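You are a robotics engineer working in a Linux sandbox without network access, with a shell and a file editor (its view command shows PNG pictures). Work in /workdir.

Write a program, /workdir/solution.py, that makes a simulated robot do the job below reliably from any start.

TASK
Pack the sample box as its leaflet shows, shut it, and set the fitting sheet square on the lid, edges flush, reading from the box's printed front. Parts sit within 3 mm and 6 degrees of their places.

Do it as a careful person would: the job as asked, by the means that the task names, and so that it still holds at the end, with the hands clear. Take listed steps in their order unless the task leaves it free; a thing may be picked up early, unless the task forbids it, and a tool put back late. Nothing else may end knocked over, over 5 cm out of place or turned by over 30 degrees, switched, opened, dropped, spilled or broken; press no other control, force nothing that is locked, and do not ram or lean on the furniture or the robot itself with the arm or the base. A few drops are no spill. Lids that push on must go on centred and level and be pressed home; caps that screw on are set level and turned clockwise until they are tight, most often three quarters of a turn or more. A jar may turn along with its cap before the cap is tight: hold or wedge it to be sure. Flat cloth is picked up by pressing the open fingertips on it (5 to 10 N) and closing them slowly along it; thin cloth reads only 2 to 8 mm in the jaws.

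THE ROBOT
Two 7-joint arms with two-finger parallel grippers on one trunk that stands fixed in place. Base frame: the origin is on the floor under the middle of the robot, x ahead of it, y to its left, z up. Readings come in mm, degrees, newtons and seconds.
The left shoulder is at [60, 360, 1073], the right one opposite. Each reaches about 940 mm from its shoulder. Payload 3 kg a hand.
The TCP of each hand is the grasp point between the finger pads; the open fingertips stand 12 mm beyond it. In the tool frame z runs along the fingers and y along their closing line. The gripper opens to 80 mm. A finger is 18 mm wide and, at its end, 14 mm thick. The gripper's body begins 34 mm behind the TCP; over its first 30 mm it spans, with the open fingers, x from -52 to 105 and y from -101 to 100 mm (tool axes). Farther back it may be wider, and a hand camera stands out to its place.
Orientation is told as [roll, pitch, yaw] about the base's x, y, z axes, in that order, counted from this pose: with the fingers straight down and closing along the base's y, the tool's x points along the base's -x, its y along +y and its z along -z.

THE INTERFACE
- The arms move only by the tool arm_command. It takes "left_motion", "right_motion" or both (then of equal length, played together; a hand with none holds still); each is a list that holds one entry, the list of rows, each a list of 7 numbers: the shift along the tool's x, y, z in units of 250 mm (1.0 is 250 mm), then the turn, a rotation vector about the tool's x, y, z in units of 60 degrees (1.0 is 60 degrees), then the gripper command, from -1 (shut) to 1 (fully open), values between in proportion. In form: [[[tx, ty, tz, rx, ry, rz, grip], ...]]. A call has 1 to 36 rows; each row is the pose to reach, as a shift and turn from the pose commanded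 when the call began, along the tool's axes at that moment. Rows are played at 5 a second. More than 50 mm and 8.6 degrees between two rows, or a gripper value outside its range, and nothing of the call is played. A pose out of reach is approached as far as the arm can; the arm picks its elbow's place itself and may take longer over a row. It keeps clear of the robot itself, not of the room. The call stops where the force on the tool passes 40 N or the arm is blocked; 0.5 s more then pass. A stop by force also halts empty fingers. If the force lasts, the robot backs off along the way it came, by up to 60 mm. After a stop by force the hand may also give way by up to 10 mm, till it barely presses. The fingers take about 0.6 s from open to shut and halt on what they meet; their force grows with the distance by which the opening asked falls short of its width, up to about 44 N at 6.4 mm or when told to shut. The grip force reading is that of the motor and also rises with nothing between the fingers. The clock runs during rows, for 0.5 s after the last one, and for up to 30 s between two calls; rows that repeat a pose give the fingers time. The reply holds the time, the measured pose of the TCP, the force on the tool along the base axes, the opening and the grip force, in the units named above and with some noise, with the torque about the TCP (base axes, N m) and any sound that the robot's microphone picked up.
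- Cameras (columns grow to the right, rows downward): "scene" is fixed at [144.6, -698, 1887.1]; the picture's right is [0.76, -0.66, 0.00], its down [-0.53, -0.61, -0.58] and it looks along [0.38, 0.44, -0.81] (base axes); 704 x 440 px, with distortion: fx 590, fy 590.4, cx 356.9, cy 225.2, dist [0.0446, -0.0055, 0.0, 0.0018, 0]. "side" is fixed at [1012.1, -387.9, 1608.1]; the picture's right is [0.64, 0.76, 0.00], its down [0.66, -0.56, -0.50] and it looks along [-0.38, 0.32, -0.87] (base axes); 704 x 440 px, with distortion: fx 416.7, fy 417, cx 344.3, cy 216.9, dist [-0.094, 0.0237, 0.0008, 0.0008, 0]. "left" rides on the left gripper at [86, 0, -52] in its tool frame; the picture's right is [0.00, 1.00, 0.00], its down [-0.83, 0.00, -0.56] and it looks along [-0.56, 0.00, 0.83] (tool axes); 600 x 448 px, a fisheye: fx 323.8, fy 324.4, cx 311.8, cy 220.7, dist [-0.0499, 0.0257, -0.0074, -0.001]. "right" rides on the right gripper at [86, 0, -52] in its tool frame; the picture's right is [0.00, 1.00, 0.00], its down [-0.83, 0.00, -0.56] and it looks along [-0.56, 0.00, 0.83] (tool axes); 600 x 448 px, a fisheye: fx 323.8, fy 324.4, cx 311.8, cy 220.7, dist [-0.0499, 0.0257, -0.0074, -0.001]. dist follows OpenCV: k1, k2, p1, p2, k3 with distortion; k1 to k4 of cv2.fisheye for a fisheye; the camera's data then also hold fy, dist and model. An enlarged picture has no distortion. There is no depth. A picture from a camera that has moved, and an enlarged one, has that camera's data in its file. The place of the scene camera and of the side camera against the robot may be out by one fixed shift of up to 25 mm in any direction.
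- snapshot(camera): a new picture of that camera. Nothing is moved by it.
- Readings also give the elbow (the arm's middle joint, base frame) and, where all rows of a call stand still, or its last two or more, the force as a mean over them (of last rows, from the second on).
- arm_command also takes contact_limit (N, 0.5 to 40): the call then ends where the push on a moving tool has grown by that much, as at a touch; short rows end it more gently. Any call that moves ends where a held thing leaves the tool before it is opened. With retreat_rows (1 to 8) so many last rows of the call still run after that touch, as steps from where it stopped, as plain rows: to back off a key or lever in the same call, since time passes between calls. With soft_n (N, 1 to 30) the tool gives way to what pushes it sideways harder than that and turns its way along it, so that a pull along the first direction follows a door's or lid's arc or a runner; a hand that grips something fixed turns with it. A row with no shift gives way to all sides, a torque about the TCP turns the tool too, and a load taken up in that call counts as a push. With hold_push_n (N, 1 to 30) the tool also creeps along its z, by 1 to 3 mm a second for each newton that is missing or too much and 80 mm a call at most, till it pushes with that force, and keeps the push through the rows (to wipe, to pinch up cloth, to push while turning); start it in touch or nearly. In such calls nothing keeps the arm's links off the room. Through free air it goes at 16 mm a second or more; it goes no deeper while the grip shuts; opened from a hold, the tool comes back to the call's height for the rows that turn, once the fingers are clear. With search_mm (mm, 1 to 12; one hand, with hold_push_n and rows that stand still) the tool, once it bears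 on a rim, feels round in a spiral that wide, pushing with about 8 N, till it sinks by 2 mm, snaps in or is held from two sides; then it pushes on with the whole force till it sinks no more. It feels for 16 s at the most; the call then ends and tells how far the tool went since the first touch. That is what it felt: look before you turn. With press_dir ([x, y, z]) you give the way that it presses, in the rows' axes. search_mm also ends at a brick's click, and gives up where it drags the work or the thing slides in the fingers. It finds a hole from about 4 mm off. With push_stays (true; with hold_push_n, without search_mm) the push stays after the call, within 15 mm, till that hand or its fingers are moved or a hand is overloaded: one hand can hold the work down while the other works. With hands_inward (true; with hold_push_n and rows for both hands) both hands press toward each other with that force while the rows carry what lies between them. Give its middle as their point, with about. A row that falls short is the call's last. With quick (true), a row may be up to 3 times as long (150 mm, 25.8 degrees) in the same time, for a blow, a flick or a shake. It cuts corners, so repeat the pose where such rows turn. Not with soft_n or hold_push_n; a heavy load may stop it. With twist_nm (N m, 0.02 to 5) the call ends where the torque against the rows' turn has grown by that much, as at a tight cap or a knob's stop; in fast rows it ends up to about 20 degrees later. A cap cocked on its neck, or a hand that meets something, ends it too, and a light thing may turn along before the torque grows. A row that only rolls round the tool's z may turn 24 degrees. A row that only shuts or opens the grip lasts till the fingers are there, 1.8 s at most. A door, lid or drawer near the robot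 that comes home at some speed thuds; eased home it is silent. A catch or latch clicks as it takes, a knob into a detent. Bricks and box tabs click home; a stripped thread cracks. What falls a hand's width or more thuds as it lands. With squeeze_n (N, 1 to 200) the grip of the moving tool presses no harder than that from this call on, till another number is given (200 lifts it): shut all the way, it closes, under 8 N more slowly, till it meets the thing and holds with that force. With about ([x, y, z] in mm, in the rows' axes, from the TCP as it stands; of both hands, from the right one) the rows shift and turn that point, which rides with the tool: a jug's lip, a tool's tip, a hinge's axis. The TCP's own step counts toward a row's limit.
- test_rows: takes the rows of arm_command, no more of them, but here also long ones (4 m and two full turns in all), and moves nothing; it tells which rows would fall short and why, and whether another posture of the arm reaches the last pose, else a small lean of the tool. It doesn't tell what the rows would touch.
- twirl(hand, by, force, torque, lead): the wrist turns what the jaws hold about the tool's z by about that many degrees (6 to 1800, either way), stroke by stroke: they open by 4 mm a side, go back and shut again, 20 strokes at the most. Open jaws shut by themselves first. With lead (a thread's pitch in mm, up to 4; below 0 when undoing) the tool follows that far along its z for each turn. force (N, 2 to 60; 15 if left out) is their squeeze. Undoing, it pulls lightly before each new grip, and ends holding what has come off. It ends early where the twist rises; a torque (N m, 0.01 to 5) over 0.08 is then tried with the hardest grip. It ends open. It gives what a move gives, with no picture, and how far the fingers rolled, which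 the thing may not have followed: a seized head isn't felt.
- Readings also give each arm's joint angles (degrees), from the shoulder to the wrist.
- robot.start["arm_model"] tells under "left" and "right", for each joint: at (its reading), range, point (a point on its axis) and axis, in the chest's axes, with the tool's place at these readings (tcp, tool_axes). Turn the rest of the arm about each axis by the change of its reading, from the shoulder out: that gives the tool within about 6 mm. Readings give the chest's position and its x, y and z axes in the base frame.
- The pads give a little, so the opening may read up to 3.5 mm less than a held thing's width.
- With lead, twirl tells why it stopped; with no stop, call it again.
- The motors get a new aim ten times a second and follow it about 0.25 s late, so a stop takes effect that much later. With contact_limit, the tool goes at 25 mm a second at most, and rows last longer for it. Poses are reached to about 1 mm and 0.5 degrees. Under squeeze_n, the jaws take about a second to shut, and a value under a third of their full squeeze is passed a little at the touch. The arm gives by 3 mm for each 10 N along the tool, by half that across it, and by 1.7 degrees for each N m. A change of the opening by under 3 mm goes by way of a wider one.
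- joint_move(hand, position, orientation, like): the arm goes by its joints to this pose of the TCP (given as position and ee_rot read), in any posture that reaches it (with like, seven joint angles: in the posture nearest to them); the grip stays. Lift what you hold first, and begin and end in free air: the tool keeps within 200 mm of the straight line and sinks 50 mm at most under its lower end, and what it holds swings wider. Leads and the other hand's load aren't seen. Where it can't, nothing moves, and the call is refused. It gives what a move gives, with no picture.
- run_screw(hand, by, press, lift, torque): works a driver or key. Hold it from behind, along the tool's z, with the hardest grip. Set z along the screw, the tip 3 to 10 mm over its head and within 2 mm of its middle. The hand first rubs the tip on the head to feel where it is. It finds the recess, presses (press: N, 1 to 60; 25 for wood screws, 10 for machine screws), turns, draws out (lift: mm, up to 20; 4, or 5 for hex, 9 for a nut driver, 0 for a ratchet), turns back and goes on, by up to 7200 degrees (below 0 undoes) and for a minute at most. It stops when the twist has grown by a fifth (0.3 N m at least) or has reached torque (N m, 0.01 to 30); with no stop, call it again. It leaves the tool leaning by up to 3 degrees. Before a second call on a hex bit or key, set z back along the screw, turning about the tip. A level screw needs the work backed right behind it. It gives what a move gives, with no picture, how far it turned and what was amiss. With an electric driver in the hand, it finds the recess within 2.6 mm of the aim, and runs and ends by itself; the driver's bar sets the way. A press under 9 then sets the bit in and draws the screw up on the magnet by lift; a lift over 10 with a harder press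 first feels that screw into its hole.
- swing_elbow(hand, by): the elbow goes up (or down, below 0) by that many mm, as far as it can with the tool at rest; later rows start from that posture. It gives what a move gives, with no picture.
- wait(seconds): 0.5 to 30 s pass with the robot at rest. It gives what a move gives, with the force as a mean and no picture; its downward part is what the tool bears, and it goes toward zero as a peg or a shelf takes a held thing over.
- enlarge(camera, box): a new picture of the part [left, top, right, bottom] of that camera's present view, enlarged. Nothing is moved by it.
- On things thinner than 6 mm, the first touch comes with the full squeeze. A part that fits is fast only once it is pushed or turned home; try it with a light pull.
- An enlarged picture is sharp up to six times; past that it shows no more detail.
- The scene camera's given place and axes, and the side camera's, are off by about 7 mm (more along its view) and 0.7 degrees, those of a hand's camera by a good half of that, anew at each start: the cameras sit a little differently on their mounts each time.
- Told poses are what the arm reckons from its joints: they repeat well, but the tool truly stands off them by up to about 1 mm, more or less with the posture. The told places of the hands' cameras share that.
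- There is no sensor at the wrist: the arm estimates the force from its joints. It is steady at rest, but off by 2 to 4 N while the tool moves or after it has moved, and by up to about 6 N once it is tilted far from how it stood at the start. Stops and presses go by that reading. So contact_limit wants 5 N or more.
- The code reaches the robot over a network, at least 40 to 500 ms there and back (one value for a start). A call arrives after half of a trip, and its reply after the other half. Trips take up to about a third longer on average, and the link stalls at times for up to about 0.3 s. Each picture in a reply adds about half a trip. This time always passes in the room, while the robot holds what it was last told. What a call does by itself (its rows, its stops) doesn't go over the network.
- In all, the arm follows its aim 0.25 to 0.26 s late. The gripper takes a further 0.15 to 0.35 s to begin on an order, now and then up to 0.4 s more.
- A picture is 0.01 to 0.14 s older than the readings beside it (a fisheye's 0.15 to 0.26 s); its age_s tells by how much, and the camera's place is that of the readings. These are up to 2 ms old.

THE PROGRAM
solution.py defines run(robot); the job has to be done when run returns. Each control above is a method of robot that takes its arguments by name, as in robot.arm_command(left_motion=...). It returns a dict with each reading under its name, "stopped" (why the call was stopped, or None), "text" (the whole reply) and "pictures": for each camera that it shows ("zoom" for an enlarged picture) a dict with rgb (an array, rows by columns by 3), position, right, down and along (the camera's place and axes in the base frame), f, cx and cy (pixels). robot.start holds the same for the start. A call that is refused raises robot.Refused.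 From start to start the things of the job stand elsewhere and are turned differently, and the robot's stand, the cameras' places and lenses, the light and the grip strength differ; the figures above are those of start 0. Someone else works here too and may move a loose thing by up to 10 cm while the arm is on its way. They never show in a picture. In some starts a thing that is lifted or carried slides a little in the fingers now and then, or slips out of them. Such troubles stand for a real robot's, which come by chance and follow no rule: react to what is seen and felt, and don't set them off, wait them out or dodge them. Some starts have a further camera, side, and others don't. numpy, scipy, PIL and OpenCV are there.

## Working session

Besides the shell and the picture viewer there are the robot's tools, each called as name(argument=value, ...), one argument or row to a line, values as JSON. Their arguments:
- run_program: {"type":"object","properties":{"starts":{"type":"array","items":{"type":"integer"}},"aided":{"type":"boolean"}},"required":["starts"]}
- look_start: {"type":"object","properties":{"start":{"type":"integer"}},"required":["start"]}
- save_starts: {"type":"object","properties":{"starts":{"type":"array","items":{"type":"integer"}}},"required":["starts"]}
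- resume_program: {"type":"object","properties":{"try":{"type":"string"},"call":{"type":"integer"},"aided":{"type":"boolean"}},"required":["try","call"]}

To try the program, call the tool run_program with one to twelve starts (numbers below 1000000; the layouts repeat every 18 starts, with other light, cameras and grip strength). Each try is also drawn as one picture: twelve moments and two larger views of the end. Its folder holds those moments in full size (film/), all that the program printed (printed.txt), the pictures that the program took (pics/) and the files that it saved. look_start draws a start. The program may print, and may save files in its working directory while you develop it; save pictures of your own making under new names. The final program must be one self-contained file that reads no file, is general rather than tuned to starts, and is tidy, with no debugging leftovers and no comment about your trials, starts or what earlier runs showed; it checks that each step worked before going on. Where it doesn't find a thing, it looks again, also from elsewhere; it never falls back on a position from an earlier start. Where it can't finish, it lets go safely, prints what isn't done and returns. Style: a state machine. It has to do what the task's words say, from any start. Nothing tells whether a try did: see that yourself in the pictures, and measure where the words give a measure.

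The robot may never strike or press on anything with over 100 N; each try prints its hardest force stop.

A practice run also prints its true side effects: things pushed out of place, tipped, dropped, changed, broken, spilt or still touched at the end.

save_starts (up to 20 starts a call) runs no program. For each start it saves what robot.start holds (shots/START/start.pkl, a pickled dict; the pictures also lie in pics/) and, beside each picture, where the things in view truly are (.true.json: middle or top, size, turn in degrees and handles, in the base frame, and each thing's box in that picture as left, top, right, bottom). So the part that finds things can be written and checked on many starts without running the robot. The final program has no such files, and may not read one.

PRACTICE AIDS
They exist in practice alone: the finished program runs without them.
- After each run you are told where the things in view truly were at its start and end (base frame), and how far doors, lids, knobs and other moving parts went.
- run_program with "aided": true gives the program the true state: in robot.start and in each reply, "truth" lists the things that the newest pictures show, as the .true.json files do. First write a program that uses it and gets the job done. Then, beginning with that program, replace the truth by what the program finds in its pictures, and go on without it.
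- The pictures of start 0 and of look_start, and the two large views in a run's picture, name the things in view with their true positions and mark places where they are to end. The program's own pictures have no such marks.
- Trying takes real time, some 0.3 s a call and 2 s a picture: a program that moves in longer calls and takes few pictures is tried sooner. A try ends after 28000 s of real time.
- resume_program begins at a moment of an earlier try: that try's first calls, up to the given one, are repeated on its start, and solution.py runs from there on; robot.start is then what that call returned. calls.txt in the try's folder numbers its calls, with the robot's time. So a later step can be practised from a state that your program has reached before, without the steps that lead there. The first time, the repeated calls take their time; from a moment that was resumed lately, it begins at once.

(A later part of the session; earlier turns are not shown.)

```bash
cd /workdir && cat tools/t_railmove.py && cat tools/rv.py && ls runs/051_start103 | head -80 && tail -60 runs/051_start103/log.txt
```

```text
import sys; sys.path.insert(0,'/workdir/tools')
from rv import *
for d in sorted(sum((glob.glob(f'/workdir/runs/{int(r):03d}_start*') for r in sys.argv[1:]),[])):
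    j=job(d); out=[]; L=open(d+'/log.txt').read().split('\n')
    for i,l in enumerate(L):
        if l.startswith('Packed'):
            n=[x for x in L[:i] if 'pocket True' in x][-1].split()[0]
            v,m=restore(j,d,n); sc=j.scene; sc.take_in(v); p,ok=sc.fit_in_box(RAIL,v)
            y,lean=yaw_and_lean(inverse(sc.box)@v.tool)
            out.append(f"{l.split()[2][:3]}[y{y:.0f} p{lean[1]:.0f}]:"+('-' if p is None else f'{place_of(inverse(sc.box)@p)[0]-46:.1f}'))
    print(d[-2:],*out)
import sys; sys.path.insert(0,'/workdir/tools')
from ds import *
import pickle,os
np.set_printoptions(precision=2,suppress=True,linewidth=200)
class RB: pass
PN={p.name:p for p in PARTS}
def rundir(n,s=None): return sorted(glob.glob(f'/workdir/runs/{int(n):03d}_start{"*" if s is None else s}'))[0]
def meta(d,n): return json.load(open(f'{d}/{n}.json'))
def names(d): return sorted(os.path.basename(f)[:-5] for f in glob.glob(d+'/v[0-9]*.json'))
def job(d):
    s=int(d.split('start')[1])%18; rb=RB(); rb.start=pickle.load(open(f'/workdir/shots/{s}/start.pkl','rb')); return Job(rb)
def survey(d):
    j=job(d); sc=j.scene; views=[]
    for n in names(d):
        if meta(d,n)['loose']: break
        v=loadview(f'{d}/{n}'); v.name=n; v.shows_box=sc.take_in(v); views.append(v)
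    for F in FIXTURES: sc.find_fixture(F,views)
    j.find_sheet([v for v in views if v.hand=='left']); j.take_stock(views)
    return j,views
def restore(j,d,n):
    m=meta(d,n); sc=j.scene; sc.state=np.array(m['state']); sc.cover=np.array(m['cover']); sc.lid=m['lid']
    sc.packed={PN[k]:np.array(x) for k,x in m['packed'].items()}; sc.loose={PN[k]:np.array(x) for k,x in m['loose'].items()}
    sc.doubtful={PN[k]:np.array(x) for k,x in m.get('doubtful',{}).items()}; sc.upset={PN[k] for k in m.get('upset',[])}
    sc.sheet=m['sheet'] and np.array(m['sheet']); sc.rest=m['rest'] and np.array(m['rest']); sc.bench={k:np.array(x) for k,x in m['bench'].items()}
    j.part=m['part'] and PN[m['part']]; j.hold=m['hold'] and np.array(m['hold'])
    if sc.ground is None: sc.ground=Ground(sc.box)
    v=loadview(f'{d}/{n}'); v.name=n; (j.right if v.hand=='right' else j.left).pose=v.tool
    return v,m
def hmap(j,things=(),k=3):
    g=j.scene.ground; g.distance(np.zeros(3)); H=(g.distances<0).sum(2)*6
    im=cv2.applyColorMap(np.uint8(np.clip(H*1.5,0,255)),cv2.COLORMAP_JET); im[(H==0)&g.bench]=(120,150,170); im=cv2.resize(im,None,fx=k,fy=k,interpolation=0)
    for t in things:
        if 'size' in t:
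            c=carry(inverse(g.frame)@shift(*t['centre'])@turn(z=t['yaw']),np.array([[1,1,0],[1,-1,0],[-1,-1,0],[-1,1,0]])*t['size']/2)
            cv2.polylines(im,[np.int32((c[:,1::-1]-[MAP_ZONE[1][0],MAP_ZONE[0][0]])/6*k+k/2)],True,(255,255,255))
    return np.ascontiguousarray(im[::-1,::-1]),H
calls.txt
film
film.png
log.txt
pics
printed.txt
solution.py
v003.json
v003.png
v005.json
v005.png
v007.json
v007.png
v009.json
v009.png
v011.json
v011.png
v013.json
v013.png
v016.json
v016.png
v018.json
v018.png
v020.json
v020.png
v022.json
v022.png
v026.json
v026.png
v036.json
v036.png
v039.json
v039.png
v043.json
v043.png
v045.json
v045.png
v047.json
v047.png
v049.json
v049.png
v051.json
v051.png
v053.json
v053.png
v055.json
v055.png
v057.json
v057.png
v059.json
v059.png
zv036.json
zv036.png
zv039.json
zv039.png
#0 t=0 survey 
   fixtures 3
   fixtures 4
   v022 sheet [-239.06   97.35  -25.3 ] [ 0.   0.  99.9]
   find rail [ 273. -314.   10.] v022
   find small block [   1. -186.   10.] v022
   find medium block [ -20. -276.   12.] v022
   find large block [-123. -212.   13.] v022
   find white pot [ 168. -241.   13.] v022
   find orange pack [-119.  -53.   12.] v022
   find yellow pot [147. -76.  14.] v022
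#22 t=38 pick rail r
   v026 no box
#26 t=65 close_on  57 [  0. -24.   0.] jaws 42.39954260045711 out [0. 0. 1.]
   grip 0.0
   doubt rail [ 881. -265.  740.] truth ([892.0, -344.0, 740.0], 46.0, 0)
#34 t=76 examine 
   v036 no box
   v039 no box
   settle rail [ 892. -344.  740.] z [0. 0. 1.] turns 0 truth ([892.0, -344.0, 740.0], 46.0, 0)
#40 t=88 search rail r
   find rail False v043
   find rail [ 284. -392.   10.] v045
#45 t=113 search rail r
   find rail False v047
   find rail [ 284. -392.   10.] v049
#49 t=123 search rail r
   find rail [ 250. -158.   10.] v051
#51 t=128 search rail r
   find rail False v053
   find rail [ 284. -392.   10.] v055
#55 t=136 search rail r
   find rail False v057
   find rail [ 284. -392.   10.] v059
#59 t=145 search rail r
Stopped: could not find the rail where a hand can take it
Not done: pack the rail, pack the small block, pack the medium block, pack the large block, pack the white pot, pack the orange pack, pack the yellow pot, shut the lid, set the sheet on the lid
calls 60 time 150.4 cpu 54
```

```bash
cd /workdir && sed -n 1,330p src/60_job.py
```

```text
# ---------------------------------------------------------------- the job

# Views: the camera's x, y and height, the tool's yaw, and the slant of the line of sight.
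FIRST_VIEWS = ((430, -130, 450, 0, 22), (470, 60, 470, 0, 25), (470, -300, 470, 0, 25))
PART_VIEWS = ((-70, -280, 330, 10, 10), (50, -330, 330, 90, 20), (180, -250, 350, 160, 0), (110, -80, 340, 195, 8))
SLANTED_BOX_VIEW, BOX_VIEW, FRONT_VIEW = (0, 20, 330, -45, 22), (-60, -20, 350, 0, 15), (-170, 0, 320, 0, 35)
CLOSE_BOX_VIEW, SHEET_VIEW = (-40, 0, 250, 0, 10), (-150, 185, 260, -50, 36)
LID_VIEWS = {"right": (140, -210, 340, 100, 25), "left": (10, 130, 340, 10, 12)}
BEHIND_VIEWS = ((190, -190, 340, 110, 25), (210, -50, 360, 150, 0))
LEFT_VIEWS = ((-80, 10, 330, 10, 12), (-90, 230, 330, 0, 12), (20, 300, 330, -90, 18), (130, 170, 340, -175, 5))

PECKS = 0.0, 0.0, -1.0, 1.0, -1.8, 1.8

# Scooping: the sheet's tilt, the fingers' slope and their opening, from under the edge to the grip.
SCOOP = ((2, 40, 80), (6, 33, 70), (10, 26, 56), (14, 20, 40), (18, 19, 20), (20, 20, 8), (20, 20, 0))
LANDING, UNSCOOP = (17, 17, 0), ((17, 17, 8), (13, 20, 40), (10, 26, 66), (8.5, 36, 80))
SCOOP_SLOPE, SCOOP_INSET, PAD_BACK = 42.0, 8.0, 8.0
SCOOP_POSTURE = [40.0, 8.0, -28.0, 137.0, -116.0, 18.0, 46.0]
SHEET_RUN_ON = 15.0  # by this much the sheet runs on over the lid as it is let go


def scoop_pose(sheet, pivot, skew, sheet_tilt, slope, opening):
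    """The tool with its lower pad under the end of a sheet that tilts about a line at this x.

    A skewed hand takes the sheet near its corner, which would otherwise touch the palm.
    """
    arm = pivot + SHEET_LENGTH / 2 - SCOOP_INSET
    touch = shift(pivot - arm * cos(sheet_tilt), -1.3 * skew, arm * sin(sheet_tilt) - SHEET_THICKNESS)
    slant = turn(y=sheet_tilt) @ turn(z=skew) @ turn(y=slope - sheet_tilt - 90)
    return sheet @ touch @ slant @ tool_pose((0, 0, 0), -90) @ shift(0, opening / 2, PAD_BACK)


class Job:
    """The state machine. Each state is a method that returns the next one."""

    def __init__(self, robot):
        self.robot = robot
        self.scene = Scene()
        self.right, self.left = (Arm(robot, name) for name in HANDS)
        self.planners = {arm: Planner(self.scene, arm) for arm in (self.right, self.left)}
        self.arm = self.right
        self.attempts = Counter()
        self.part = self.hold = self.span = None
        self.sheet_hold = None
        self.holding_lid = self.sheet_set = False

    @property
    def planner(self):
        return self.planners[self.arm]

    def laden(self, arm):
        return arm is self.arm and self.hold is not None

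    def run(self):
        state = self.survey
        try:
            while state:
                if self.scene.astray and not self.holding_lid:
                    self.find_box()
                state = state()
        except (Trouble, self.robot.Refused) as trouble:
            print("Stopped:", trouble)
            self.let_go()
        for arm in (self.right, self.left):
            self.park(arm)
        self.report()

    def attempt(self, what, limit):
        self.attempts[what] += 1
        if self.attempts[what] > limit:
            raise Trouble(f"could not {what}")

    def report(self):
        left_over = [f"pack the {part.name}" for part in PARTS if part not in self.scene.packed]
        left_over += ["shut the lid"] * bool(self.scene.lid) + ["set the sheet on the lid"] * (not self.sheet_set)
        print("Not done: " + ", ".join(left_over) if left_over else "Done.")

    # Moving about and looking

    def soar(self, arm, goal, jaws):
        """Rises above everything and goes to a pose that is as high, by the joints if the straight way ends at a limit."""
        rise = CRUISE - arm.pose[2, 3]
        if rise > 30:
            arm.move(shift(z=rise) @ arm.pose)
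        return arm.move(goal, jaws=jaws) or not arm.stopped and arm.take_posture(goal, HOME_POSTURE)

    def park(self, arm):
        goal = arm.viewpoint(np.array([330, 400 * arm.side, TABLE + 420]), 0, tilt(arm.mount))
        for _ in range(2):
            if gap(arm.pose, goal)[0] > 30:
                self.soar(arm, goal, arm.jaws)
        return gap(arm.pose, goal)[0] < 100

    def make_room(self, arm):
        """Only one arm at a time moves over the bench."""
        if not self.holding_lid and not self.park(self.left if arm is self.right else self.right):
            raise Trouble("one arm is in the way of the other")

    def fly(self, arm, goal):
        self.make_room(arm)
        return self.soar(arm, goal, arm.jaws if self.laden(arm) else FULL_OPENING)

    def travel(self, arm, goal, jaws=None, load=()):
        self.make_room(arm)
        opening = arm.opening if jaws is None else max(jaws, arm.opening)
        stops = self.planners[arm].route(goal, opening, load)
        return stops is not None and arm.move(*stops, jaws=jaws, step=25.0 if load else 40.0)

    def look(self, arm):
        """Takes a picture and brings the scene up to date with it."""
        view = arm.picture()
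        if self.laden(arm):
            view.blinds.append((arm.pose @ self.hold, self.part.half + 2))
        view.shows_box = self.scene.take_in(view)
        if self.scene.ground:
            self.scene.review(view)
        return view

    def viewpoint(self, arm, spot, frame=None):
        frame = self.scene.box if frame is None else frame
        return arm.viewpoint(carry(frame, spot[:3]), heading(frame) + spot[3], spot[4])

    def look_from(self, arm, spot, frame=None):
        self.fly(arm, self.viewpoint(arm, spot, frame))
        return self.look(arm)

    def find_box(self):
        for spot in FIRST_VIEWS:
            view = self.look_from(self.right, spot, shift(z=TABLE))
            if view.shows_box:
                return view
        raise Trouble("the box is not to be seen")

    def take_stock(self, views):
        """Looks for every part that is unaccounted for, and maps the ground."""
        for part in self.missing():
            self.scene.find_part(part, views)
        for view in views:
            self.scene.map_ground(view)

    def missing(self):
        return [part for part in PARTS if part not in {**self.scene.packed, **self.scene.loose, **self.scene.doubtful}]

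    def measure_lid(self, arm):
        for spot in (LID_VIEWS[arm.name], FRONT_VIEW):
            angle = self.scene.lid_angle(self.look_from(arm, spot))
            if angle is not None:
                self.scene.lid = 0.0 if angle < 2.0 else LID_OPEN if angle > LID_OPEN - 10 else angle
                return self.scene.lid
        raise Trouble("the lid is not to be seen")

    def find_sheet(self, views):
        """Looks for the sheet on its rest, on the shut lid and on the bench."""
        heights = [REST_SIZE[2]] + [LID_TOP] * (not self.scene.lid) + [0.0]
        self.scene.sheet = None
        if not any(self.scene.find_sheet(views, height + SHEET_THICKNESS) for height in heights):
            return False
        if self.sheet_lies_at(REST_SIZE[2]):
            self.scene.rest = self.scene.sheet @ shift(z=-SHEET_THICKNESS - REST_SIZE[2] / 2)
        return True

    def sheet_lies_at(self, height):
        return abs(self.scene.sheet[2, 3] - TABLE - height) < 6

    # States: taking stock

    def survey(self):
        views = [self.find_box()] + [self.look_from(self.right, spot) for spot in (SLANTED_BOX_VIEW, *PART_VIEWS)]
        left_views = [self.look_from(self.left, spot) for spot in LEFT_VIEWS]
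        for fixture in FIXTURES:
            self.scene.find_fixture(fixture, views + left_views)
        self.find_sheet(left_views)
        self.take_stock(views + left_views)
        return self.choose

    def tactic(self, part, lid):
        """The state, arm and part with which to get at this part, with the lid at this angle, or None."""
        planners = [planner for arm, planner in self.planners.items() if arm is self.right or lid == LID_OPEN]
        for planner in planners:
            if planner.best_grasp(part, lid=lid):
                return self.pick, planner.arm, part
        near = [other for other, pose in self.scene.loose.items()
                if other is not part and gap(pose, self.scene.loose[part])[0] < 130]
        for planner, other in product(planners, near):
            if planner.best_grasp(other, lid=lid) and planner.best_grasp(part, [other], lid):
                return self.pick, planner.arm, other
        return next(((self.drag, planner.arm, part) for planner in planners if planner.dragging(part, lid)), None)

    def choose(self):
        """Decides which part to take up next and how, and whether the lid has to make way for it."""
        scene = self.scene
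        waiting = [part for part in PARTS if part not in scene.packed]
        if scene.doubtful:
            return self.examine
        if not waiting:
            return self.inspect
        for planner in self.planners.values():
            planner.verdicts.clear()
        if self.holding_lid:
            tactics = (self.tactic(part, LID_AJAR) for part in waiting if part in scene.loose and not self.tactic(part, LID_OPEN))
            state, self.arm, self.part = next(filter(None, tactics), (self.open_lid, self.right, None))
            return state
        self.part = waiting[0]
        if self.part in scene.loose:
            tactic = self.tactic(self.part, LID_OPEN)
            if tactic:
                state, self.arm, self.part = tactic
                return state
            if self.tactic(self.part, LID_AJAR):
                return self.hold_lid
            del scene.loose[self.part]
        return self.search

    def search(self):
        """Looks over the bench again; a part that is nowhere on it lies under the lid."""
        self.attempt(f"find the {self.part.name} where a hand can take it", 5)
        views = []
        for spot in (*PART_VIEWS, BOX_VIEW):
            views.append(self.look_from(self.right, spot))
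            if self.scene.find_part(self.part, views[-1:]):
                break
        self.take_stock(views)
        return self.hold_lid if self.part in self.missing() and not self.holding_lid else self.choose

    def examine(self):
        """Looks at a doubtful part from several sides, until it is clear where it lies and which way up."""
        arm, scene = self.right, self.scene
        part = next(iter(scene.doubtful))
        self.attempt(f"make out how the {part.name} lies", 20)
        views, level, weight = [], [], 0.0

        def likeliest():
            return max((scene.weigh(part, guess, views) for guess in guesses), key=lambda verdict: verdict[0])

        for tool in self.planners[arm].peeks(part):
            self.travel(arm, tool, FULL_OPENING)
            views.append(self.look(arm))
            level += scene.guesses(part, views[-1])
            guesses = level + (scene.perches(part, views) if len(views) > 1 else [])
            if guesses:
                arm.enlarge(views[-1], carry(likeliest()[2], CORNERS * part.half))
                weight, marked, pose = likeliest()
                if weight:
                    scene.doubtful[part] = pose
                if marked and part is not RAIL and (len(views) > 2 or not part.aloft(pose)):
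                    break
        scene.settle(part, weight > 0)
        return self.choose

    # States: the lid

    def take_lid(self):
        """Takes the lid's side edge loosely between the left fingers; tells whether that worked."""
        arm, scene = self.left, self.scene
        self.look_from(arm, LID_VIEWS["left"])
        box, (pose, opening) = scene.box, cage(scene.box, scene.lid)
        if self.travel(arm, shift(*40 * box[:3, 1]) @ pose, opening + 30):
            self.look(arm)
            self.holding_lid = scene.box_stands_at(box) and arm.move(pose, step=15.0, contact_limit=8) and arm.grip(opening)
            if not self.holding_lid:
                self.leave_lid()
        return self.holding_lid

    def lead_lid(self, to):
        scene = self.scene
        poses, openings = zip(*(cage(scene.box, angle) for angle in np.linspace(scene.lid, to, int(abs(to - scene.lid) / 4) + 2)))
        self.left.play(poses, openings)
        scene.lid = to
        scene.doubt_box(2.0)

    def leave_lid(self):
        arm = self.left
        arm.move(shift(*40 * self.scene.box[:3, 1]) @ arm.pose, step=10.0)
        arm.move(shift(z=90) @ arm.pose)
        self.holding_lid = False

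    def lay_lid_back(self):
        self.park(self.right)
        self.lead_lid(LID_OPEN - 2)
        self.left.grip(self.left.jaws + 25)
        self.leave_lid()
        self.scene.lid = LID_OPEN

    def hold_lid(self):
        """Holds the lid ajar with the left hand, so that the right one gets at what lay under it."""
        self.attempt("get at what lies under the lid", 5)
        if self.take_lid():
            self.lead_lid(LID_AJAR)
            self.take_stock([self.look_from(self.right, spot) for spot in BEHIND_VIEWS])
        return self.choose

    def open_lid(self):
        self.attempt("open the lid again", 7)
        if self.holding_lid or self.take_lid():
            self.lay_lid_back()
        if not self.measure_lid(self.left):
            raise Trouble("the lid fell shut")
        return self.choose if self.scene.lid == LID_OPEN else self.open_lid

    def shut_lid(self):
        self.attempt("shut the lid", 3)
        if self.take_lid():
            self.lead_lid(LID_AJAR)
            self.leave_lid()
            self.scene.lid = 0.0
        return self.shut_lid if self.measure_lid(self.left) > LID_AJAR else self.press_lid

    def press_lid(self):
        """Presses the lid home near its front edge."""
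        arm, scene = self.left, self.scene
        self.attempt("press the lid home", 3)
        home = scene.box @ tool_pose((25 - BOX_DEPTH / 2, 0, LID_TOP + TIP))
        if self.travel(arm, shift(z=15 + BOX_DEPTH * sin(scene.lid)) @ home, 0.0):
            arm.move(shift(z=-6) @ home, step=3.0, contact_limit=12)
            arm.move(shift(z=40) @ home, step=15.0)
        return self.press_lid if self.measure_lid(arm) else self.locate_sheet

    # States: the parts

    def pick(self):
        arm, part, scene = self.arm, self.part, self.scene
        self.attempt(f"pick up the {part.name}", 16)
        arm.raise_elbow()
        for _ in range(3):
            planned = scene.loose[part]
            grasp = next((grasp for grasp in self.planner.grasps(part, planned, self.planner.room([part]))
                          if arm.can_follow([grasp.stand_off, grasp.tool])), None)
            if grasp is None or not self.travel(arm, grasp.stand_off, grasp.jaws):
                self.planner.blocked += [grasp.tool] if grasp else []
                del scene.loose[part]
```

```bash
cd /workdir && cat src/10_base.py
```

```text
"""Pack the sample box as its leaflet shows, shut it and square the fitting sheet on its lid.

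Lengths are in mm and angles in degrees. Poses are 4 x 4 matrices. The box's frame lies on the
table under the middle of the box, with x toward the hinge and y to the left of someone who faces
the printed front.
"""
from collections import Counter
from dataclasses import dataclass
from functools import lru_cache
from itertools import product

import cv2
import numpy as np
from scipy import ndimage
from scipy.linalg import block_diag
from scipy.spatial.transform import Rotation

HANDS = ("right", "left")
UP = np.array([0.0, 0.0, 1.0])


class Trouble(Exception):
    """A step that cannot be finished."""


# ---------------------------------------------------------------- geometry

def shift(x=0.0, y=0.0, z=0.0):
    pose = np.eye(4)
    pose[:3, 3] = x, y, z
    return pose


def turn(x=0.0, y=0.0, z=0.0):
    """The rotation with this rotation vector."""
    pose = np.eye(4)
    pose[:3, :3] = cv2.Rodrigues(np.radians([x, y, z], dtype=float))[0]
    return pose


def inverse(pose):
    back = np.eye(4)
    back[:3, :3] = pose[:3, :3].T
    back[:3, 3] = -pose[:3, :3].T @ pose[:3, 3]
    return back


def place_of(pose):
    return pose[:3, 3]


def turn_of(pose):
    only = pose.copy()
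    only[:3, 3] = 0
    return only


def rotvec(pose):
    return Rotation.from_matrix(pose[:3, :3]).as_rotvec(degrees=True)


def carry(pose, points):
    return np.asarray(points, float) @ pose[:3, :3].T + pose[:3, 3]


def nudge(step):
    """The small motion with these three shifts and three turns."""
    return shift(*step[:3]) @ turn(*step[3:6])


def gap(a, b):
    """The distance and the angle between two poses."""
    between = inverse(a) @ b
    return np.linalg.norm(place_of(between)), np.linalg.norm(rotvec(between))


def heading(pose):
    return np.degrees(np.arctan2(pose[1, 0], pose[0, 0]))


def tilt(pose):
    return np.degrees(np.arccos(np.clip(pose[2, 2], -1, 1)))


def levelled(pose):
    return shift(*place_of(pose)) @ turn(z=heading(pose))


def wrap(angle, period=360.0):
    return (angle + period / 2) % period - period / 2


def unit(vectors):
    return vectors / np.maximum(np.linalg.norm(vectors, axis=-1, keepdims=True), 1e-9)


def sin(angle):
    return np.sin(np.radians(angle))


def cos(angle):
    return np.cos(np.radians(angle))


def cuboid(pose, x, y, z):
    """A cuboid, as its middle's pose and its half sizes, from its spans in the given frame."""
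    spans = np.array([x, y, z], float)
    return pose @ shift(*spans.mean(1)), np.abs(spans[:, 1] - spans[:, 0]) / 2


def skin(cuboids, spacing, radius=0.0):
    """Spheres, as rows of x, y, z and radius, on the faces of the cuboids."""
    found = []
    for pose, half in cuboids:
        grid = np.stack(np.meshgrid(*(np.linspace(-1, 1, int(2 * size / spacing) + 2) for size in half)), -1).reshape(-1, 3)
        found.append(carry(pose, grid[np.abs(grid).max(1) == 1] * half))
    points = np.concatenate(found)
    return np.c_[points, np.full(len(points), radius)]


def screened(eye, points, cuboids):
    """Which points have one of the cuboids between them and the eye."""
    rays = points.reshape(-1, 3) - eye
    ways, hidden = unit(rays), np.zeros(len(rays), bool)
    for pose, half in cuboids:
        toward = place_of(pose) - eye
        tangent = toward @ toward - half @ half
        near = ways @ toward > (np.sqrt(tangent) if tangent > 0 else -np.inf)
        start, way = -toward @ pose[:3, :3], rays[near] @ pose[:3, :3] + 1e-9
        low, high = (-half - start) / way, (half - start) / way
        enter, leave = np.minimum(low, high).max(1), np.maximum(low, high).min(1)
        hidden[near] |= (enter < leave) & (enter < 1) & (leave > 0)
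    return hidden.reshape(points.shape[:-1])


# ---------------------------------------------------------------- the arms

FINGERS_DOWN = np.diag([-1.0, 1.0, -1.0, 1.0])
TIP, FINGER_WIDTH = 12.0, 18.0
FULL_OPENING, WIDEST_GRASP = 80.0, 66.0
UPPER_ARM, LOWER_ARM, WRIST_BACK, WRIST_ASIDE = 327.0, 393.0, 207.0, 88.0
EASY_REACH, LONGEST_REACH = 690.0, 715.0
HOME_POSTURE = [0.0, 20.0, 0.0, 120.0, 0.0, 45.0, 0.0]
ROWS_A_CALL = 36


def tool_pose(place, yaw=0.0, pitch=0.0, roll=0.0):
    """The tool pointing down, pitched about its closing line, rolled, and yawed."""
    return shift(*place) @ turn(z=yaw) @ turn(x=roll) @ turn(y=pitch) @ FINGERS_DOWN


def yaw_of(pose):
    """How far the tool is turned about the upright, whichever way it leans."""
    return np.degrees(np.arctan2(-pose[1, 0] - pose[0, 1], pose[1, 1] - pose[0, 0]))


def yaw_and_lean(pose):
    """Splits the tool's turn into a yaw and the lean that is left in the yawed frame."""
    yaw = yaw_of(pose)
    return yaw, rotvec(turn(z=-yaw) @ pose @ FINGERS_DOWN)


class Arm:
    """One arm: its readings, its reach and its moves."""

    def __init__(self, robot, name):
        self.robot, self.name = robot, name
        self.side = 1 if name == "left" else -1
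        self.read(robot.start)
        self.jaws = self.opening
        self.shoulder = np.add(robot.start["chest position"], robot.start["arm_model"][name]["point"][0])
        self.mount = inverse(self.pose) @ camera_pose(robot.start["pictures"][name])

    def read(self, reply):
        pose = shift(*reply[self.name + "_position"])
        pose[:3, :3] = Rotation.from_euler("xyz", reply[self.name + "_ee_rot"], degrees=True).as_matrix()
        self.pose = pose @ FINGERS_DOWN
        self.opening, self.elbow = reply[self.name + "_gripper_width"], np.array(reply[self.name + "_elbow"])
        self.stopped = reply.get("stopped")
        self.lost_hold = "left the tool" in (self.stopped or "")

    def picture(self):
        picture = self.robot.snapshot(camera=self.name)["pictures"][self.name]
        self.pose = camera_pose(picture) @ inverse(self.mount)
        return View(picture, self.name, self.pose, self.opening)

    def enlarge(self, view, points):
        """Adds an enlarged picture of these points to the view that the camera still has."""
        pixels, size = view.pixels(points), np.array(view.rgb.shape[1::-1]) - 1
        middle, half = pixels.mean(0), max(np.ptp(pixels, axis=0).max() / 2 + 12, 55)
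        if view.framed(middle):
            box = np.clip([middle - half, middle + half], 0, size).astype(int).ravel().tolist()
            view.add_zoom(self.robot.enlarge(camera=self.name, box=box)["pictures"]["zoom"])

    def wrist(self, pose):
        """Where the wrist's middle lies when it faces the shoulder."""
        axis = pose[:3, 2]
        hub = place_of(pose) - WRIST_BACK * axis
        inward = self.shoulder - hub
        return hub + WRIST_ASIDE * unit(inward - axis * (inward @ axis))

    def stretch(self, pose):
        return np.linalg.norm(self.wrist(pose) - self.shoulder)

    def middle_yaw(self, pose):
        """The tool's yaw at this place with the last joint in the middle of its range."""
        out = self.wrist(pose) - self.shoulder
        return np.degrees(np.arctan2(out[1], out[0])) - 45 * self.side

    def wind(self, pose):
        """About how far the last joint stands from the middle of its range."""
        return wrap(yaw_of(pose) - self.middle_yaw(pose))

    def bend(self, pose):
        """How far to the left of the arm's own bearing a level hand points."""
        out, ahead = place_of(pose) - WRIST_BACK * pose[:3, 2] - self.shoulder, pose[:3, 2]
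        return np.degrees(np.arctan2(np.cross(out, ahead)[2], out[:2] @ ahead[:2]))

    def droop(self, pose):
        """The angle between the forearm and the line from the shoulder to the wrist."""
        far = self.stretch(pose)
        return np.degrees(np.arccos(min((LOWER_ARM ** 2 + far ** 2 - UPPER_ARM ** 2) / (2 * LOWER_ARM * far), 1)))

    def flex(self, pose):
        """About how much more steeply than the forearm the tool points down."""
        out = unit(self.wrist(pose) - self.shoulder)
        return np.degrees(np.arctan2(-pose[2, 2], pose[:3, 2] @ unit(out * [1, 1, 0])) + np.arcsin(out[2])) - self.droop(pose) - 12

    def reaches(self, pose, wind=145.0):
        """Whether the arm gets to the pose with its joints well inside their ranges; a leaning tool leaves less choice."""
        if self.stretch(pose) > LONGEST_REACH or abs(self.wind(pose)) > wind:
            return False
        return pose[2, 2] < -cos(20) or self.flex(pose) > max(3, (abs(self.wind(pose)) - 100) * 1.2)

    def drawn_in(self, pose, *like):
        """The pose, brought toward the shoulder until it is in easy reach, or no farther off than those like it."""
        limit = max([EASY_REACH] + [self.stretch(other) for other in like])
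        while self.stretch(pose) > limit + 0.1:
            pose = shift(*(self.stretch(pose) - limit) * unit(self.shoulder - self.wrist(pose)) * [1, 1, 0]) @ pose
        return pose

    def viewpoint(self, eye, yaw, slant):
        """The tool's pose with its camera at this place, or as near as the arm gets, looking down at this slant."""
        pose = tool_pose((0, 0, 0), yaw, tilt(self.mount) - slant)
        return self.drawn_in(shift(*(eye - carry(pose, place_of(self.mount)))) @ pose)

    def line(self, start, end, step=45.0, swing=8.0):
        """Poses along a straight way; the yaw goes round the side that the last joint allows.

        The left arm has postures of its own for its near-level poses, and takes the short way to them.
        """
        yaws = [self.middle_yaw(pose) + self.wind(pose) for pose in (start, end)]
        leans = [yaw_and_lean(pose)[1] for pose in (start, end)]
        if abs(wrap(yaws[1] - yaws[0])) < 25 or self.name == "left" and np.linalg.norm(leans, axis=1).max() > 58:
            yaws[1] = yaws[0] + wrap(yaws[1] - yaws[0])
        angle = np.hypot(yaws[1] - yaws[0], 1.3 * np.linalg.norm(leans[1] - leans[0]))
        count = int(max(gap(start, end)[0] / step, angle / swing)) + 1

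        def between(share):
            place, yaw, lean = (first + (last - first) * share for first, last in ((place_of(start), place_of(end)), yaws, leans))
            pose = shift(*place) @ turn(z=yaw) @ turn(*lean) @ FINGERS_DOWN
            return self.drawn_in(pose, start, end) if angle > 25 else pose
        return [between(share) for share in np.arange(1, count + 1) / count]

    def way(self, stops, step=45.0, swing=8.0, dwell=0):
        """Poses through all the stops, resting at each corner for so many rows."""
        poses, last = [], self.pose
        for stop in stops:
            poses += poses[-1:] * dwell + self.line(last, stop, step, swing)
            last = stop
        return poses

    def rows(self, poses, jaws):
        """Rows from the present pose; a turn is counted on past the half."""
        rows, last = [], np.zeros(3)
        for pose, width in zip(inverse(self.pose) @ np.array(poses), jaws):
            short = rotvec(pose)
            last = min((short, short - 360 * unit(short)), key=lambda way: np.linalg.norm(way - last))
            rows.append([*(place_of(pose) / 250).tolist(), *(last / 60).tolist(), float(np.clip(width / 40 - 1, -1, 1))])
        return rows

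    def command(self, rows, **options):
        self.read(self.robot.arm_command(**{self.name + "_motion": [rows]}, **options))
        return not self.stopped

    def play(self, poses, jaws=None, **options):
        """Runs through the poses; tells whether the tool got to the last one."""
        steps = list(zip(poses, np.broadcast_to(self.jaws if jaws is None else jaws, len(poses))))
        steps.append(steps[-1])
        while steps:
            batch = []
            while steps and len(batch) < ROWS_A_CALL:
                pose, self.jaws = steps[0]
                way = self.line(batch[-1][0] if batch else self.pose, pose, 49.0, 8.4)
                batch.append(steps.pop(0) if len(way) == 1 else (way[0], self.jaws))
            if not self.command(self.rows(*zip(*batch)), **options) or gap(self.pose, batch[-1][0])[0] > 150:
                return False
        distance, angle = gap(self.pose, poses[-1])
        return distance < 6 and angle < 3

    def nearly_at(self, pose):
        """Whether a move that nothing stopped fell short by no more than a joint at its limit explains."""
        return not self.stopped and bool(np.all(np.less(gap(self.pose, pose), (12, 8))))

    def move(self, *stops, jaws=None, step=45.0, swing=7.5, **options):
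        return self.play(self.way(stops, step, swing, dwell=1), jaws, **options)

    def settle(self, pose, within=0.3, angle=0.15):
        """Takes up what a move has left over."""
        for _ in range(3):
            distance, off = gap(self.pose, pose)
            if distance < within and off < angle or not self.move(pose):
                return

    def grip(self, width, **options):
        self.jaws = width
        return self.command([[0.0] * 6 + [float(np.clip(width / 40 - 1, -1, 1))]] * 2, **options)

    def can_follow(self, stops):
        """Asks the robot whether the arm can go through these poses from where it is."""
        poses = self.way(stops, 400.0, 40.0)[:ROWS_A_CALL]
        try:
            reply = self.robot.test_rows(**{self.name + "_motion": [self.rows(poses, [self.jaws] * len(poses))]})
        except self.robot.Refused:
            return False
        return "fall short" not in reply["text"]

    def take_posture(self, pose, joints):
        """Goes to a pose in free air, in the posture nearest to these joint angles."""
        orientation = Rotation.from_matrix((pose @ FINGERS_DOWN)[:3, :3]).as_euler("xyz", degrees=True)
        try:
            self.read(self.robot.joint_move(hand=self.name, position=place_of(pose).tolist(), orientation=orientation.tolist(), like=joints))
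        except self.robot.Refused:
            return self.move(pose)
        return not self.stopped

    def raise_elbow(self):
        """Brings the elbow back over the line from the shoulder to the wrist, where the plans expect it."""
        if abs(unit(np.cross(UP, self.wrist(self.pose) - self.shoulder)) @ (self.elbow - self.shoulder)) > 70:
            self.read(self.robot.swing_elbow(hand=self.name, by=300))

    def rest(self, seconds=0.5):
        self.read(self.robot.wait(seconds=seconds))
```

```bash
cd /workdir && sed -n 330,640p src/60_job.py
```

```text
                del scene.loose[part]
                break
            view = self.look(arm)
            if part not in scene.loose or scene.astray:
                break
            moved = scene.loose[part] @ inverse(planned)
            tool = view.aim(moved @ grasp.tool)
            if gap(tool, grasp.tool)[0] < 3 and self.planner.clear(self.planner.room([part]), tool, grasp.jaws, 1):
                return self.close_on(grasp, tool)
        return self.choose

    def drag(self):
        """Slides a part out of a tight corner under the fingertips."""
        arm, part, scene = self.arm, self.part, self.scene
        self.attempt(f"slide the {part.name} out", 5)
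        planned, (tool, slide) = scene.loose[part], self.planner.dragging(part)
        if self.travel(arm, shift(z=STAND_OFF) @ tool, 0.0):
            self.look(arm)
            if part in scene.loose and gap(planned, scene.loose[part])[0] < 4 and not scene.astray:
                self.slide(arm, tool, slide, 9.0)
                scene.loose[part] = slide @ planned
                arm.grip(FULL_OPENING / 2)
                self.look(arm)
        return self.choose

    def slide(self, arm, tool, motion, force):
        """Sets the fingertips on a thing at this pose, moves them while they press, and lifts them off.

        A thing turns under them only while it slides, so they go round small loops as they turn.
        """
        arm.move(shift(z=8) @ tool, step=20.0)
        arm.move(shift(z=-2) @ tool, step=1.5, contact_limit=5)
        press = {"hold_push_n": force, "press_dir": (-arm.pose[2, :3]).tolist()}
        arm.play([arm.pose] * 3, **press)
        loops = int(abs(heading(motion)) / 8 + 0.9)
        way = arm.line(arm.pose, motion @ arm.pose, 3.0, abs(heading(motion)) / (14 * loops) if loops else 1.0)
        angles = np.linspace(0, 360 * loops, len(way) + 1)[1:]
        arm.play([shift(6 * cos(angle) - 6, 6 * sin(angle)) @ pose for angle, pose in zip(angles, way)], **press)
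        arm.move(shift(z=12) @ arm.pose, step=5.0)
        arm.move(shift(z=STAND_OFF - 12) @ arm.pose, step=25.0)

    def close_on(self, grasp, tool):
        arm, part = self.arm, self.part
        away = shift(*STAND_OFF * grasp.out) @ tool
        arm.move(shift(*25 * grasp.out) @ tool, step=15.0)
        if arm.move(tool, step=5.0, contact_limit=9):
            arm.settle(tool)
            arm.grip(0.0, squeeze_n=part.squeeze)
            if abs(arm.opening - grasp.span + 1) < 3.5:
                del self.scene.loose[part]
                self.hold, self.span = grasp.hold, grasp.span
                arm.move(away, step=8.0)
                return self.carry
            arm.grip(grasp.jaws)
        else:
            self.planner.blocked.append(tool)
        arm.move(away, step=15.0)
        self.scene.doubt(part, self.scene.loose[part])
        return self.choose

    def load(self):
        return [(self.hold, self.part.half)]

    def check_hold(self):
        """Looks at the part in the fingers; returns the picture, or None if it does not show how the part is held."""
        if not self.holding():
            return None
        view = self.look(self.arm)
        view.blinds.pop()
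        hold = self.scene.fit_held(self.part, self.hold, view)
        if hold is None:
            self.arm.rest()
            return None
        self.hold = hold
        return view

    def holding(self):
        return self.arm.opening > min(self.part.size) / 2

    def carry(self):
        """Decides whether the part goes into the box now or is set down first."""
        seen = self.check_hold()
        if not self.holding():
            return self.dropped
        due = next(part for part in PARTS if part not in self.scene.packed)
        ready = seen and self.part is due and self.scene.lid == LID_OPEN
        return self.pack if ready and self.planner.packing(self.part, self.hold, self.span) is not None else self.set_aside

    def set_aside(self):
        """Sets the part down on the bench, turning it toward upright if it has tumbled."""
        arm, part, planned = self.arm, self.part, self.hold
        self.attempt(f"set the {part.name} down", 16)
        arm.raise_elbow()
        parking = self.planner.parking(part, planned, self.span)
        if parking is None:
            raise Trouble(f"there is no room to set the {part.name} down")
        spot, pose = parking
        arrived = self.travel(arm, spot.stand_off, load=self.load())
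        self.check_hold()
        if not self.holding():
            return self.dropped
        distance, angle = gap(planned, self.hold)
        if distance > 3 or angle > 3 or self.scene.astray:
            return self.set_aside
        goal, above = shift(z=-0.5) @ spot.tool @ planned @ inverse(self.hold), arm.pose
        if arrived:
            arm.move(goal, step=5.0, contact_limit=7)
        if not self.holding():
            return self.dropped
        if not np.all(np.less(gap(arm.pose, goal), (4, 3))):
            self.planner.blocked.append(goal)
            arm.move(above, step=10.0)
            return self.set_aside
        self.release(spot.jaws, spot.out)
        if part in self.scene.upset:
            self.scene.doubt(part, pose)
        else:
            self.scene.loose[part] = pose
            self.look(arm)
        return self.choose

    def release(self, jaws, out):
        arm = self.arm
        arm.grip(jaws)
        self.hold = None
        arm.move(shift(*15 * out) @ arm.pose, step=5.0)
        arm.move(shift(*(STAND_OFF - 15) * out) @ arm.pose, step=20.0)

    def pack(self):
        """Brings the part over its pocket and down to the foam, steering by pictures that show both."""
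        arm, part, scene = self.arm, self.part, self.scene
        self.attempt(f"get the {part.name} into its pocket", 6)
        view = None
        for height in (BOX_HEIGHT + 14, FOAM_TOP + 6):
            aim = self.planner.packing(part, self.hold, self.span)
            if aim is None:
                return self.withdraw
            goal = scene.box @ shift(z=height + part.half[2] - aim[2, 3]) @ aim @ inverse(self.hold)
            arrived = self.lower(view.aim(goal)) if view else self.travel(arm, goal, load=self.load())
            closer = self.check_hold()
            if closer and not arrived:
                self.planner.blocked.append(scene.box @ aim @ inverse(self.hold))
            view = closer if closer and closer.shows_box else view
            if not (arrived and closer and view) or scene.astray:
                return self.withdraw
        return self.insert(view)

    def insert(self, view):
        """Sinks the part in its pocket; where it meets the rim, it is tried a little to either side."""
        arm, part, scene = self.arm, self.part, self.scene
        for aside in PECKS:
            aim = self.planner.packing(part, self.hold, self.span)
            if aim is None:
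                break
            self.lower(view.aim(scene.box @ aim @ inverse(self.hold) @ shift(x=aside - part.recess)))
            closer = self.check_hold()
            if closer is None:
                break
            view = closer if closer.shows_box else view
            off = inverse(aim) @ inverse(scene.box) @ view.locate(arm.pose) @ self.hold
            if np.abs(off[:2, 3]).max() < 2.2 and off[2, 3] < 1.5 and tilt(off) < 2.5:
                self.release(self.span + RELEASE_SWING - 2, UP)
                scene.doubt_box(3.0 if part is RAIL else 0.7)
                return self.check_pocket
            arm.move(shift(z=max(FOAM_TOP + 4 + part.half[2] - aim[2, 3] - off[2, 3], 3)) @ arm.pose, step=5.0)
        return self.withdraw

    def lower(self, goal):
        """Gets in line above the goal, then comes down on it by touch."""
        arm = self.arm
        above = shift(z=max(arm.pose[2, 3] - goal[2, 3], 0)) @ goal
        return arm.move(above, step=10.0, swing=3.0) and arm.move(goal, step=4.0, contact_limit=7)

    def withdraw(self):
        """Lifts the part out of the box for another go."""
        arm = self.arm
        if not self.holding():
            return self.dropped
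        if self.scene.over_box(arm.pose):
            bottom = (arm.pose @ self.hold)[2, 3] - self.part.half[2]
            arm.move(shift(z=max(TABLE + BOX_HEIGHT + 30 - bottom, 20)) @ arm.pose, step=10.0)
        return self.carry

    def seated(self, part, view):
        """Whether the part lies in its pocket; where the picture leaves a doubt, a second one is taken from above it."""
        scene = self.scene
        scene.packed[part] = part.seat()
        pose = scene.fit_in_box(part, view)
        if pose is None:
            pose = scene.fit_in_box(part, self.look_from(self.right, (part.pocket[0] - 50, part.pocket[1] / 2, 240, 0, 15)))
        if pose is None:
            scene.doubt(part, scene.box @ scene.packed.pop(part))
        else:
            scene.packed[part] = inverse(scene.box) @ pose
        return pose is not None

    def check_pocket(self):
        self.scene.packed[self.part] = self.part.seat()
        if not self.seated(self.part, self.look(self.arm)):
            return self.choose
        print(f"Packed the {self.part.name}.")
        return self.centre_rail if list(self.scene.packed) == [RAIL] else self.choose

    def centre_rail(self):
        """The rail's narrow foot lets it stand toward the front of its pocket; the shut fingers then push it to the middle."""
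        arm, scene = self.right, self.scene
        self.attempts["centre the rail"] += 1
        if RAIL not in scene.packed or RAIL.pocket[0] - scene.packed[RAIL][0, 3] < 1.3 or self.attempts["centre the rail"] > 3:
            return self.choose
        box, end = scene.box, tool_pose((RAIL.pocket[0] - RAIL.half[1] - FINGER_WIDTH / 2 + 0.3, 0, FOAM_TOP + 1.5 + TIP))
        if self.travel(arm, box @ shift(-8, 0, 35) @ end, 0.0):
            view = self.look(arm)
            start, goal = (view.aim(scene.box @ shift(-back) @ end) for back in (8, 0))
            if view.shows_box and scene.box_stands_at(box) and self.lower(start):
                arm.move(goal, step=1.0, contact_limit=12)
                arm.move(start, step=4.0)
                scene.doubt_box(2.0)
            arm.move(shift(z=STAND_OFF) @ arm.pose, step=20.0)
        self.seated(RAIL, self.look_from(arm, CLOSE_BOX_VIEW))
        return self.centre_rail

    def inspect(self):
        """A last look at every part in the box before the lid hides them."""
        self.attempt("get every part to lie in its pocket", 4)
        view = self.look_from(self.right, CLOSE_BOX_VIEW)
        return self.shut_lid if all(self.seated(part, view) for part in PARTS) else self.choose

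    def dropped(self):
        arm, part = self.arm, self.part
        print(f"The {part.name} slipped out of the fingers.")
        held = arm.pose @ self.hold
        floor = TABLE + FOAM_TOP * self.scene.over_box(held, 10)
        self.scene.doubt(part, shift(*held[:2, 3], floor + part.half[2]) @ turn(z=heading(held)))
        self.hold = None
        arm.move(shift(z=60) @ arm.pose, step=20.0)
        return self.choose

    # States: the sheet

    def locate_sheet(self):
        self.attempt("find the sheet", 6)
        views = []
        for spot in LEFT_VIEWS:
            views.append(self.look_from(self.left, spot))
            if len(views) > 1 and self.find_sheet(views):
                return self.square_sheet if self.sheet_lies_at(LID_TOP) else self.scoop_sheet
        return self.locate_sheet

    def scoop_sheet(self):
        """Gets the lower finger under the end of the sheet that overhangs its rest, and lifts it into the grip."""
        arm, scene = self.left, self.scene
        self.attempt("pick up the sheet", 4)
        if not self.sheet_lies_at(REST_SIZE[2]):
            raise Trouble("the sheet lies flat on the bench")
        end = turn(z=0 if scene.sheet[0, 0] > 0 else 180)

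        def pose(*stage):
            return scoop_pose(scene.sheet @ end, REST_SIZE[0] / 2, *stage)

        def before(back):
            return shift(*(scene.sheet @ end)[:3, :3] @ [-back, 0, -2.5]) @ pose(skew, 0, SCOOP_SLOPE, FULL_OPENING)

        skew = next((skew for skew in range(0, 30, 3) if arm.bend(pose(skew, *SCOOP[-1])) > 30), 30)
        self.fly(arm, shift(z=170) @ before(35))
        arm.take_posture(shift(z=150) @ before(35), SCOOP_POSTURE)
        if not (arm.move(shift(z=30) @ before(35), step=20.0) and arm.move(before(35), step=5.0, contact_limit=9)):
            return self.locate_sheet
        sheet = scene.fit_sheet(scene.sheet, [self.look(arm)], 2.0)
        if sheet is None:
            return self.locate_sheet
        scene.sheet = sheet
        arm.settle(before(30))
        arm.move(before(0), step=6.0, contact_limit=9)
        for stage in SCOOP:
            arm.move(pose(skew, *stage), jaws=stage[2], step=5.0, swing=3.0)
        arm.grip(0.0, squeeze_n=200)
        self.sheet_hold = scene.sheet, end, skew
        scene.sheet = None
        return self.lay_sheet

    def lay_sheet(self):
        """Brings the sheet round over the lid and lays it there, a little askew where the wrist bends no farther."""
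        arm, scene = self.left, self.scene
        self.attempt("lay the sheet on the lid", 4)
        box, (_, end, skew) = scene.box, self.sheet_hold
        for askew in range(0, 46, 2):
            place = scene.sheet_place @ end @ turn(z=-askew)
            landing = scoop_pose(place, SHEET_LENGTH / 2, skew, *LANDING)
            if arm.bend(landing) + arm.droop(landing) < -14 * self.attempts["lay the sheet on the lid"]:
                break
        if self.swing_sheet(shift(z=100) @ landing):
            self.look(arm)
            if scene.box_stands_at(box) and self.unscoop(place, SHEET_LENGTH / 2):
                scene.covered = True
                return self.locate_sheet
        if not arm.lost_hold:
            return self.lay_sheet
        print("The sheet slipped out of the fingers.")
        self.leave_sheet()
        return self.locate_sheet

    def swing_sheet(self, goal):
        """Takes the sheet to a pose in free air. It is turned while it hangs, which keeps the wrist clear of its limits."""
        arm = self.left
        arm.move(shift(z=max(TABLE + 220 - arm.pose[2, 3], 0)) @ arm.pose, step=15.0)
        hanging = [tool_pose((*carry(at, (0, 0, 100))[:2], TABLE + 330), yaw_of(at)) for at in (arm.pose, goal)]
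        if not arm.stopped:
            arm.move(*hanging, goal, step=25.0, swing=5.0)
        return arm.nearly_at(goal)

    def unscoop(self, place, pivot):
```

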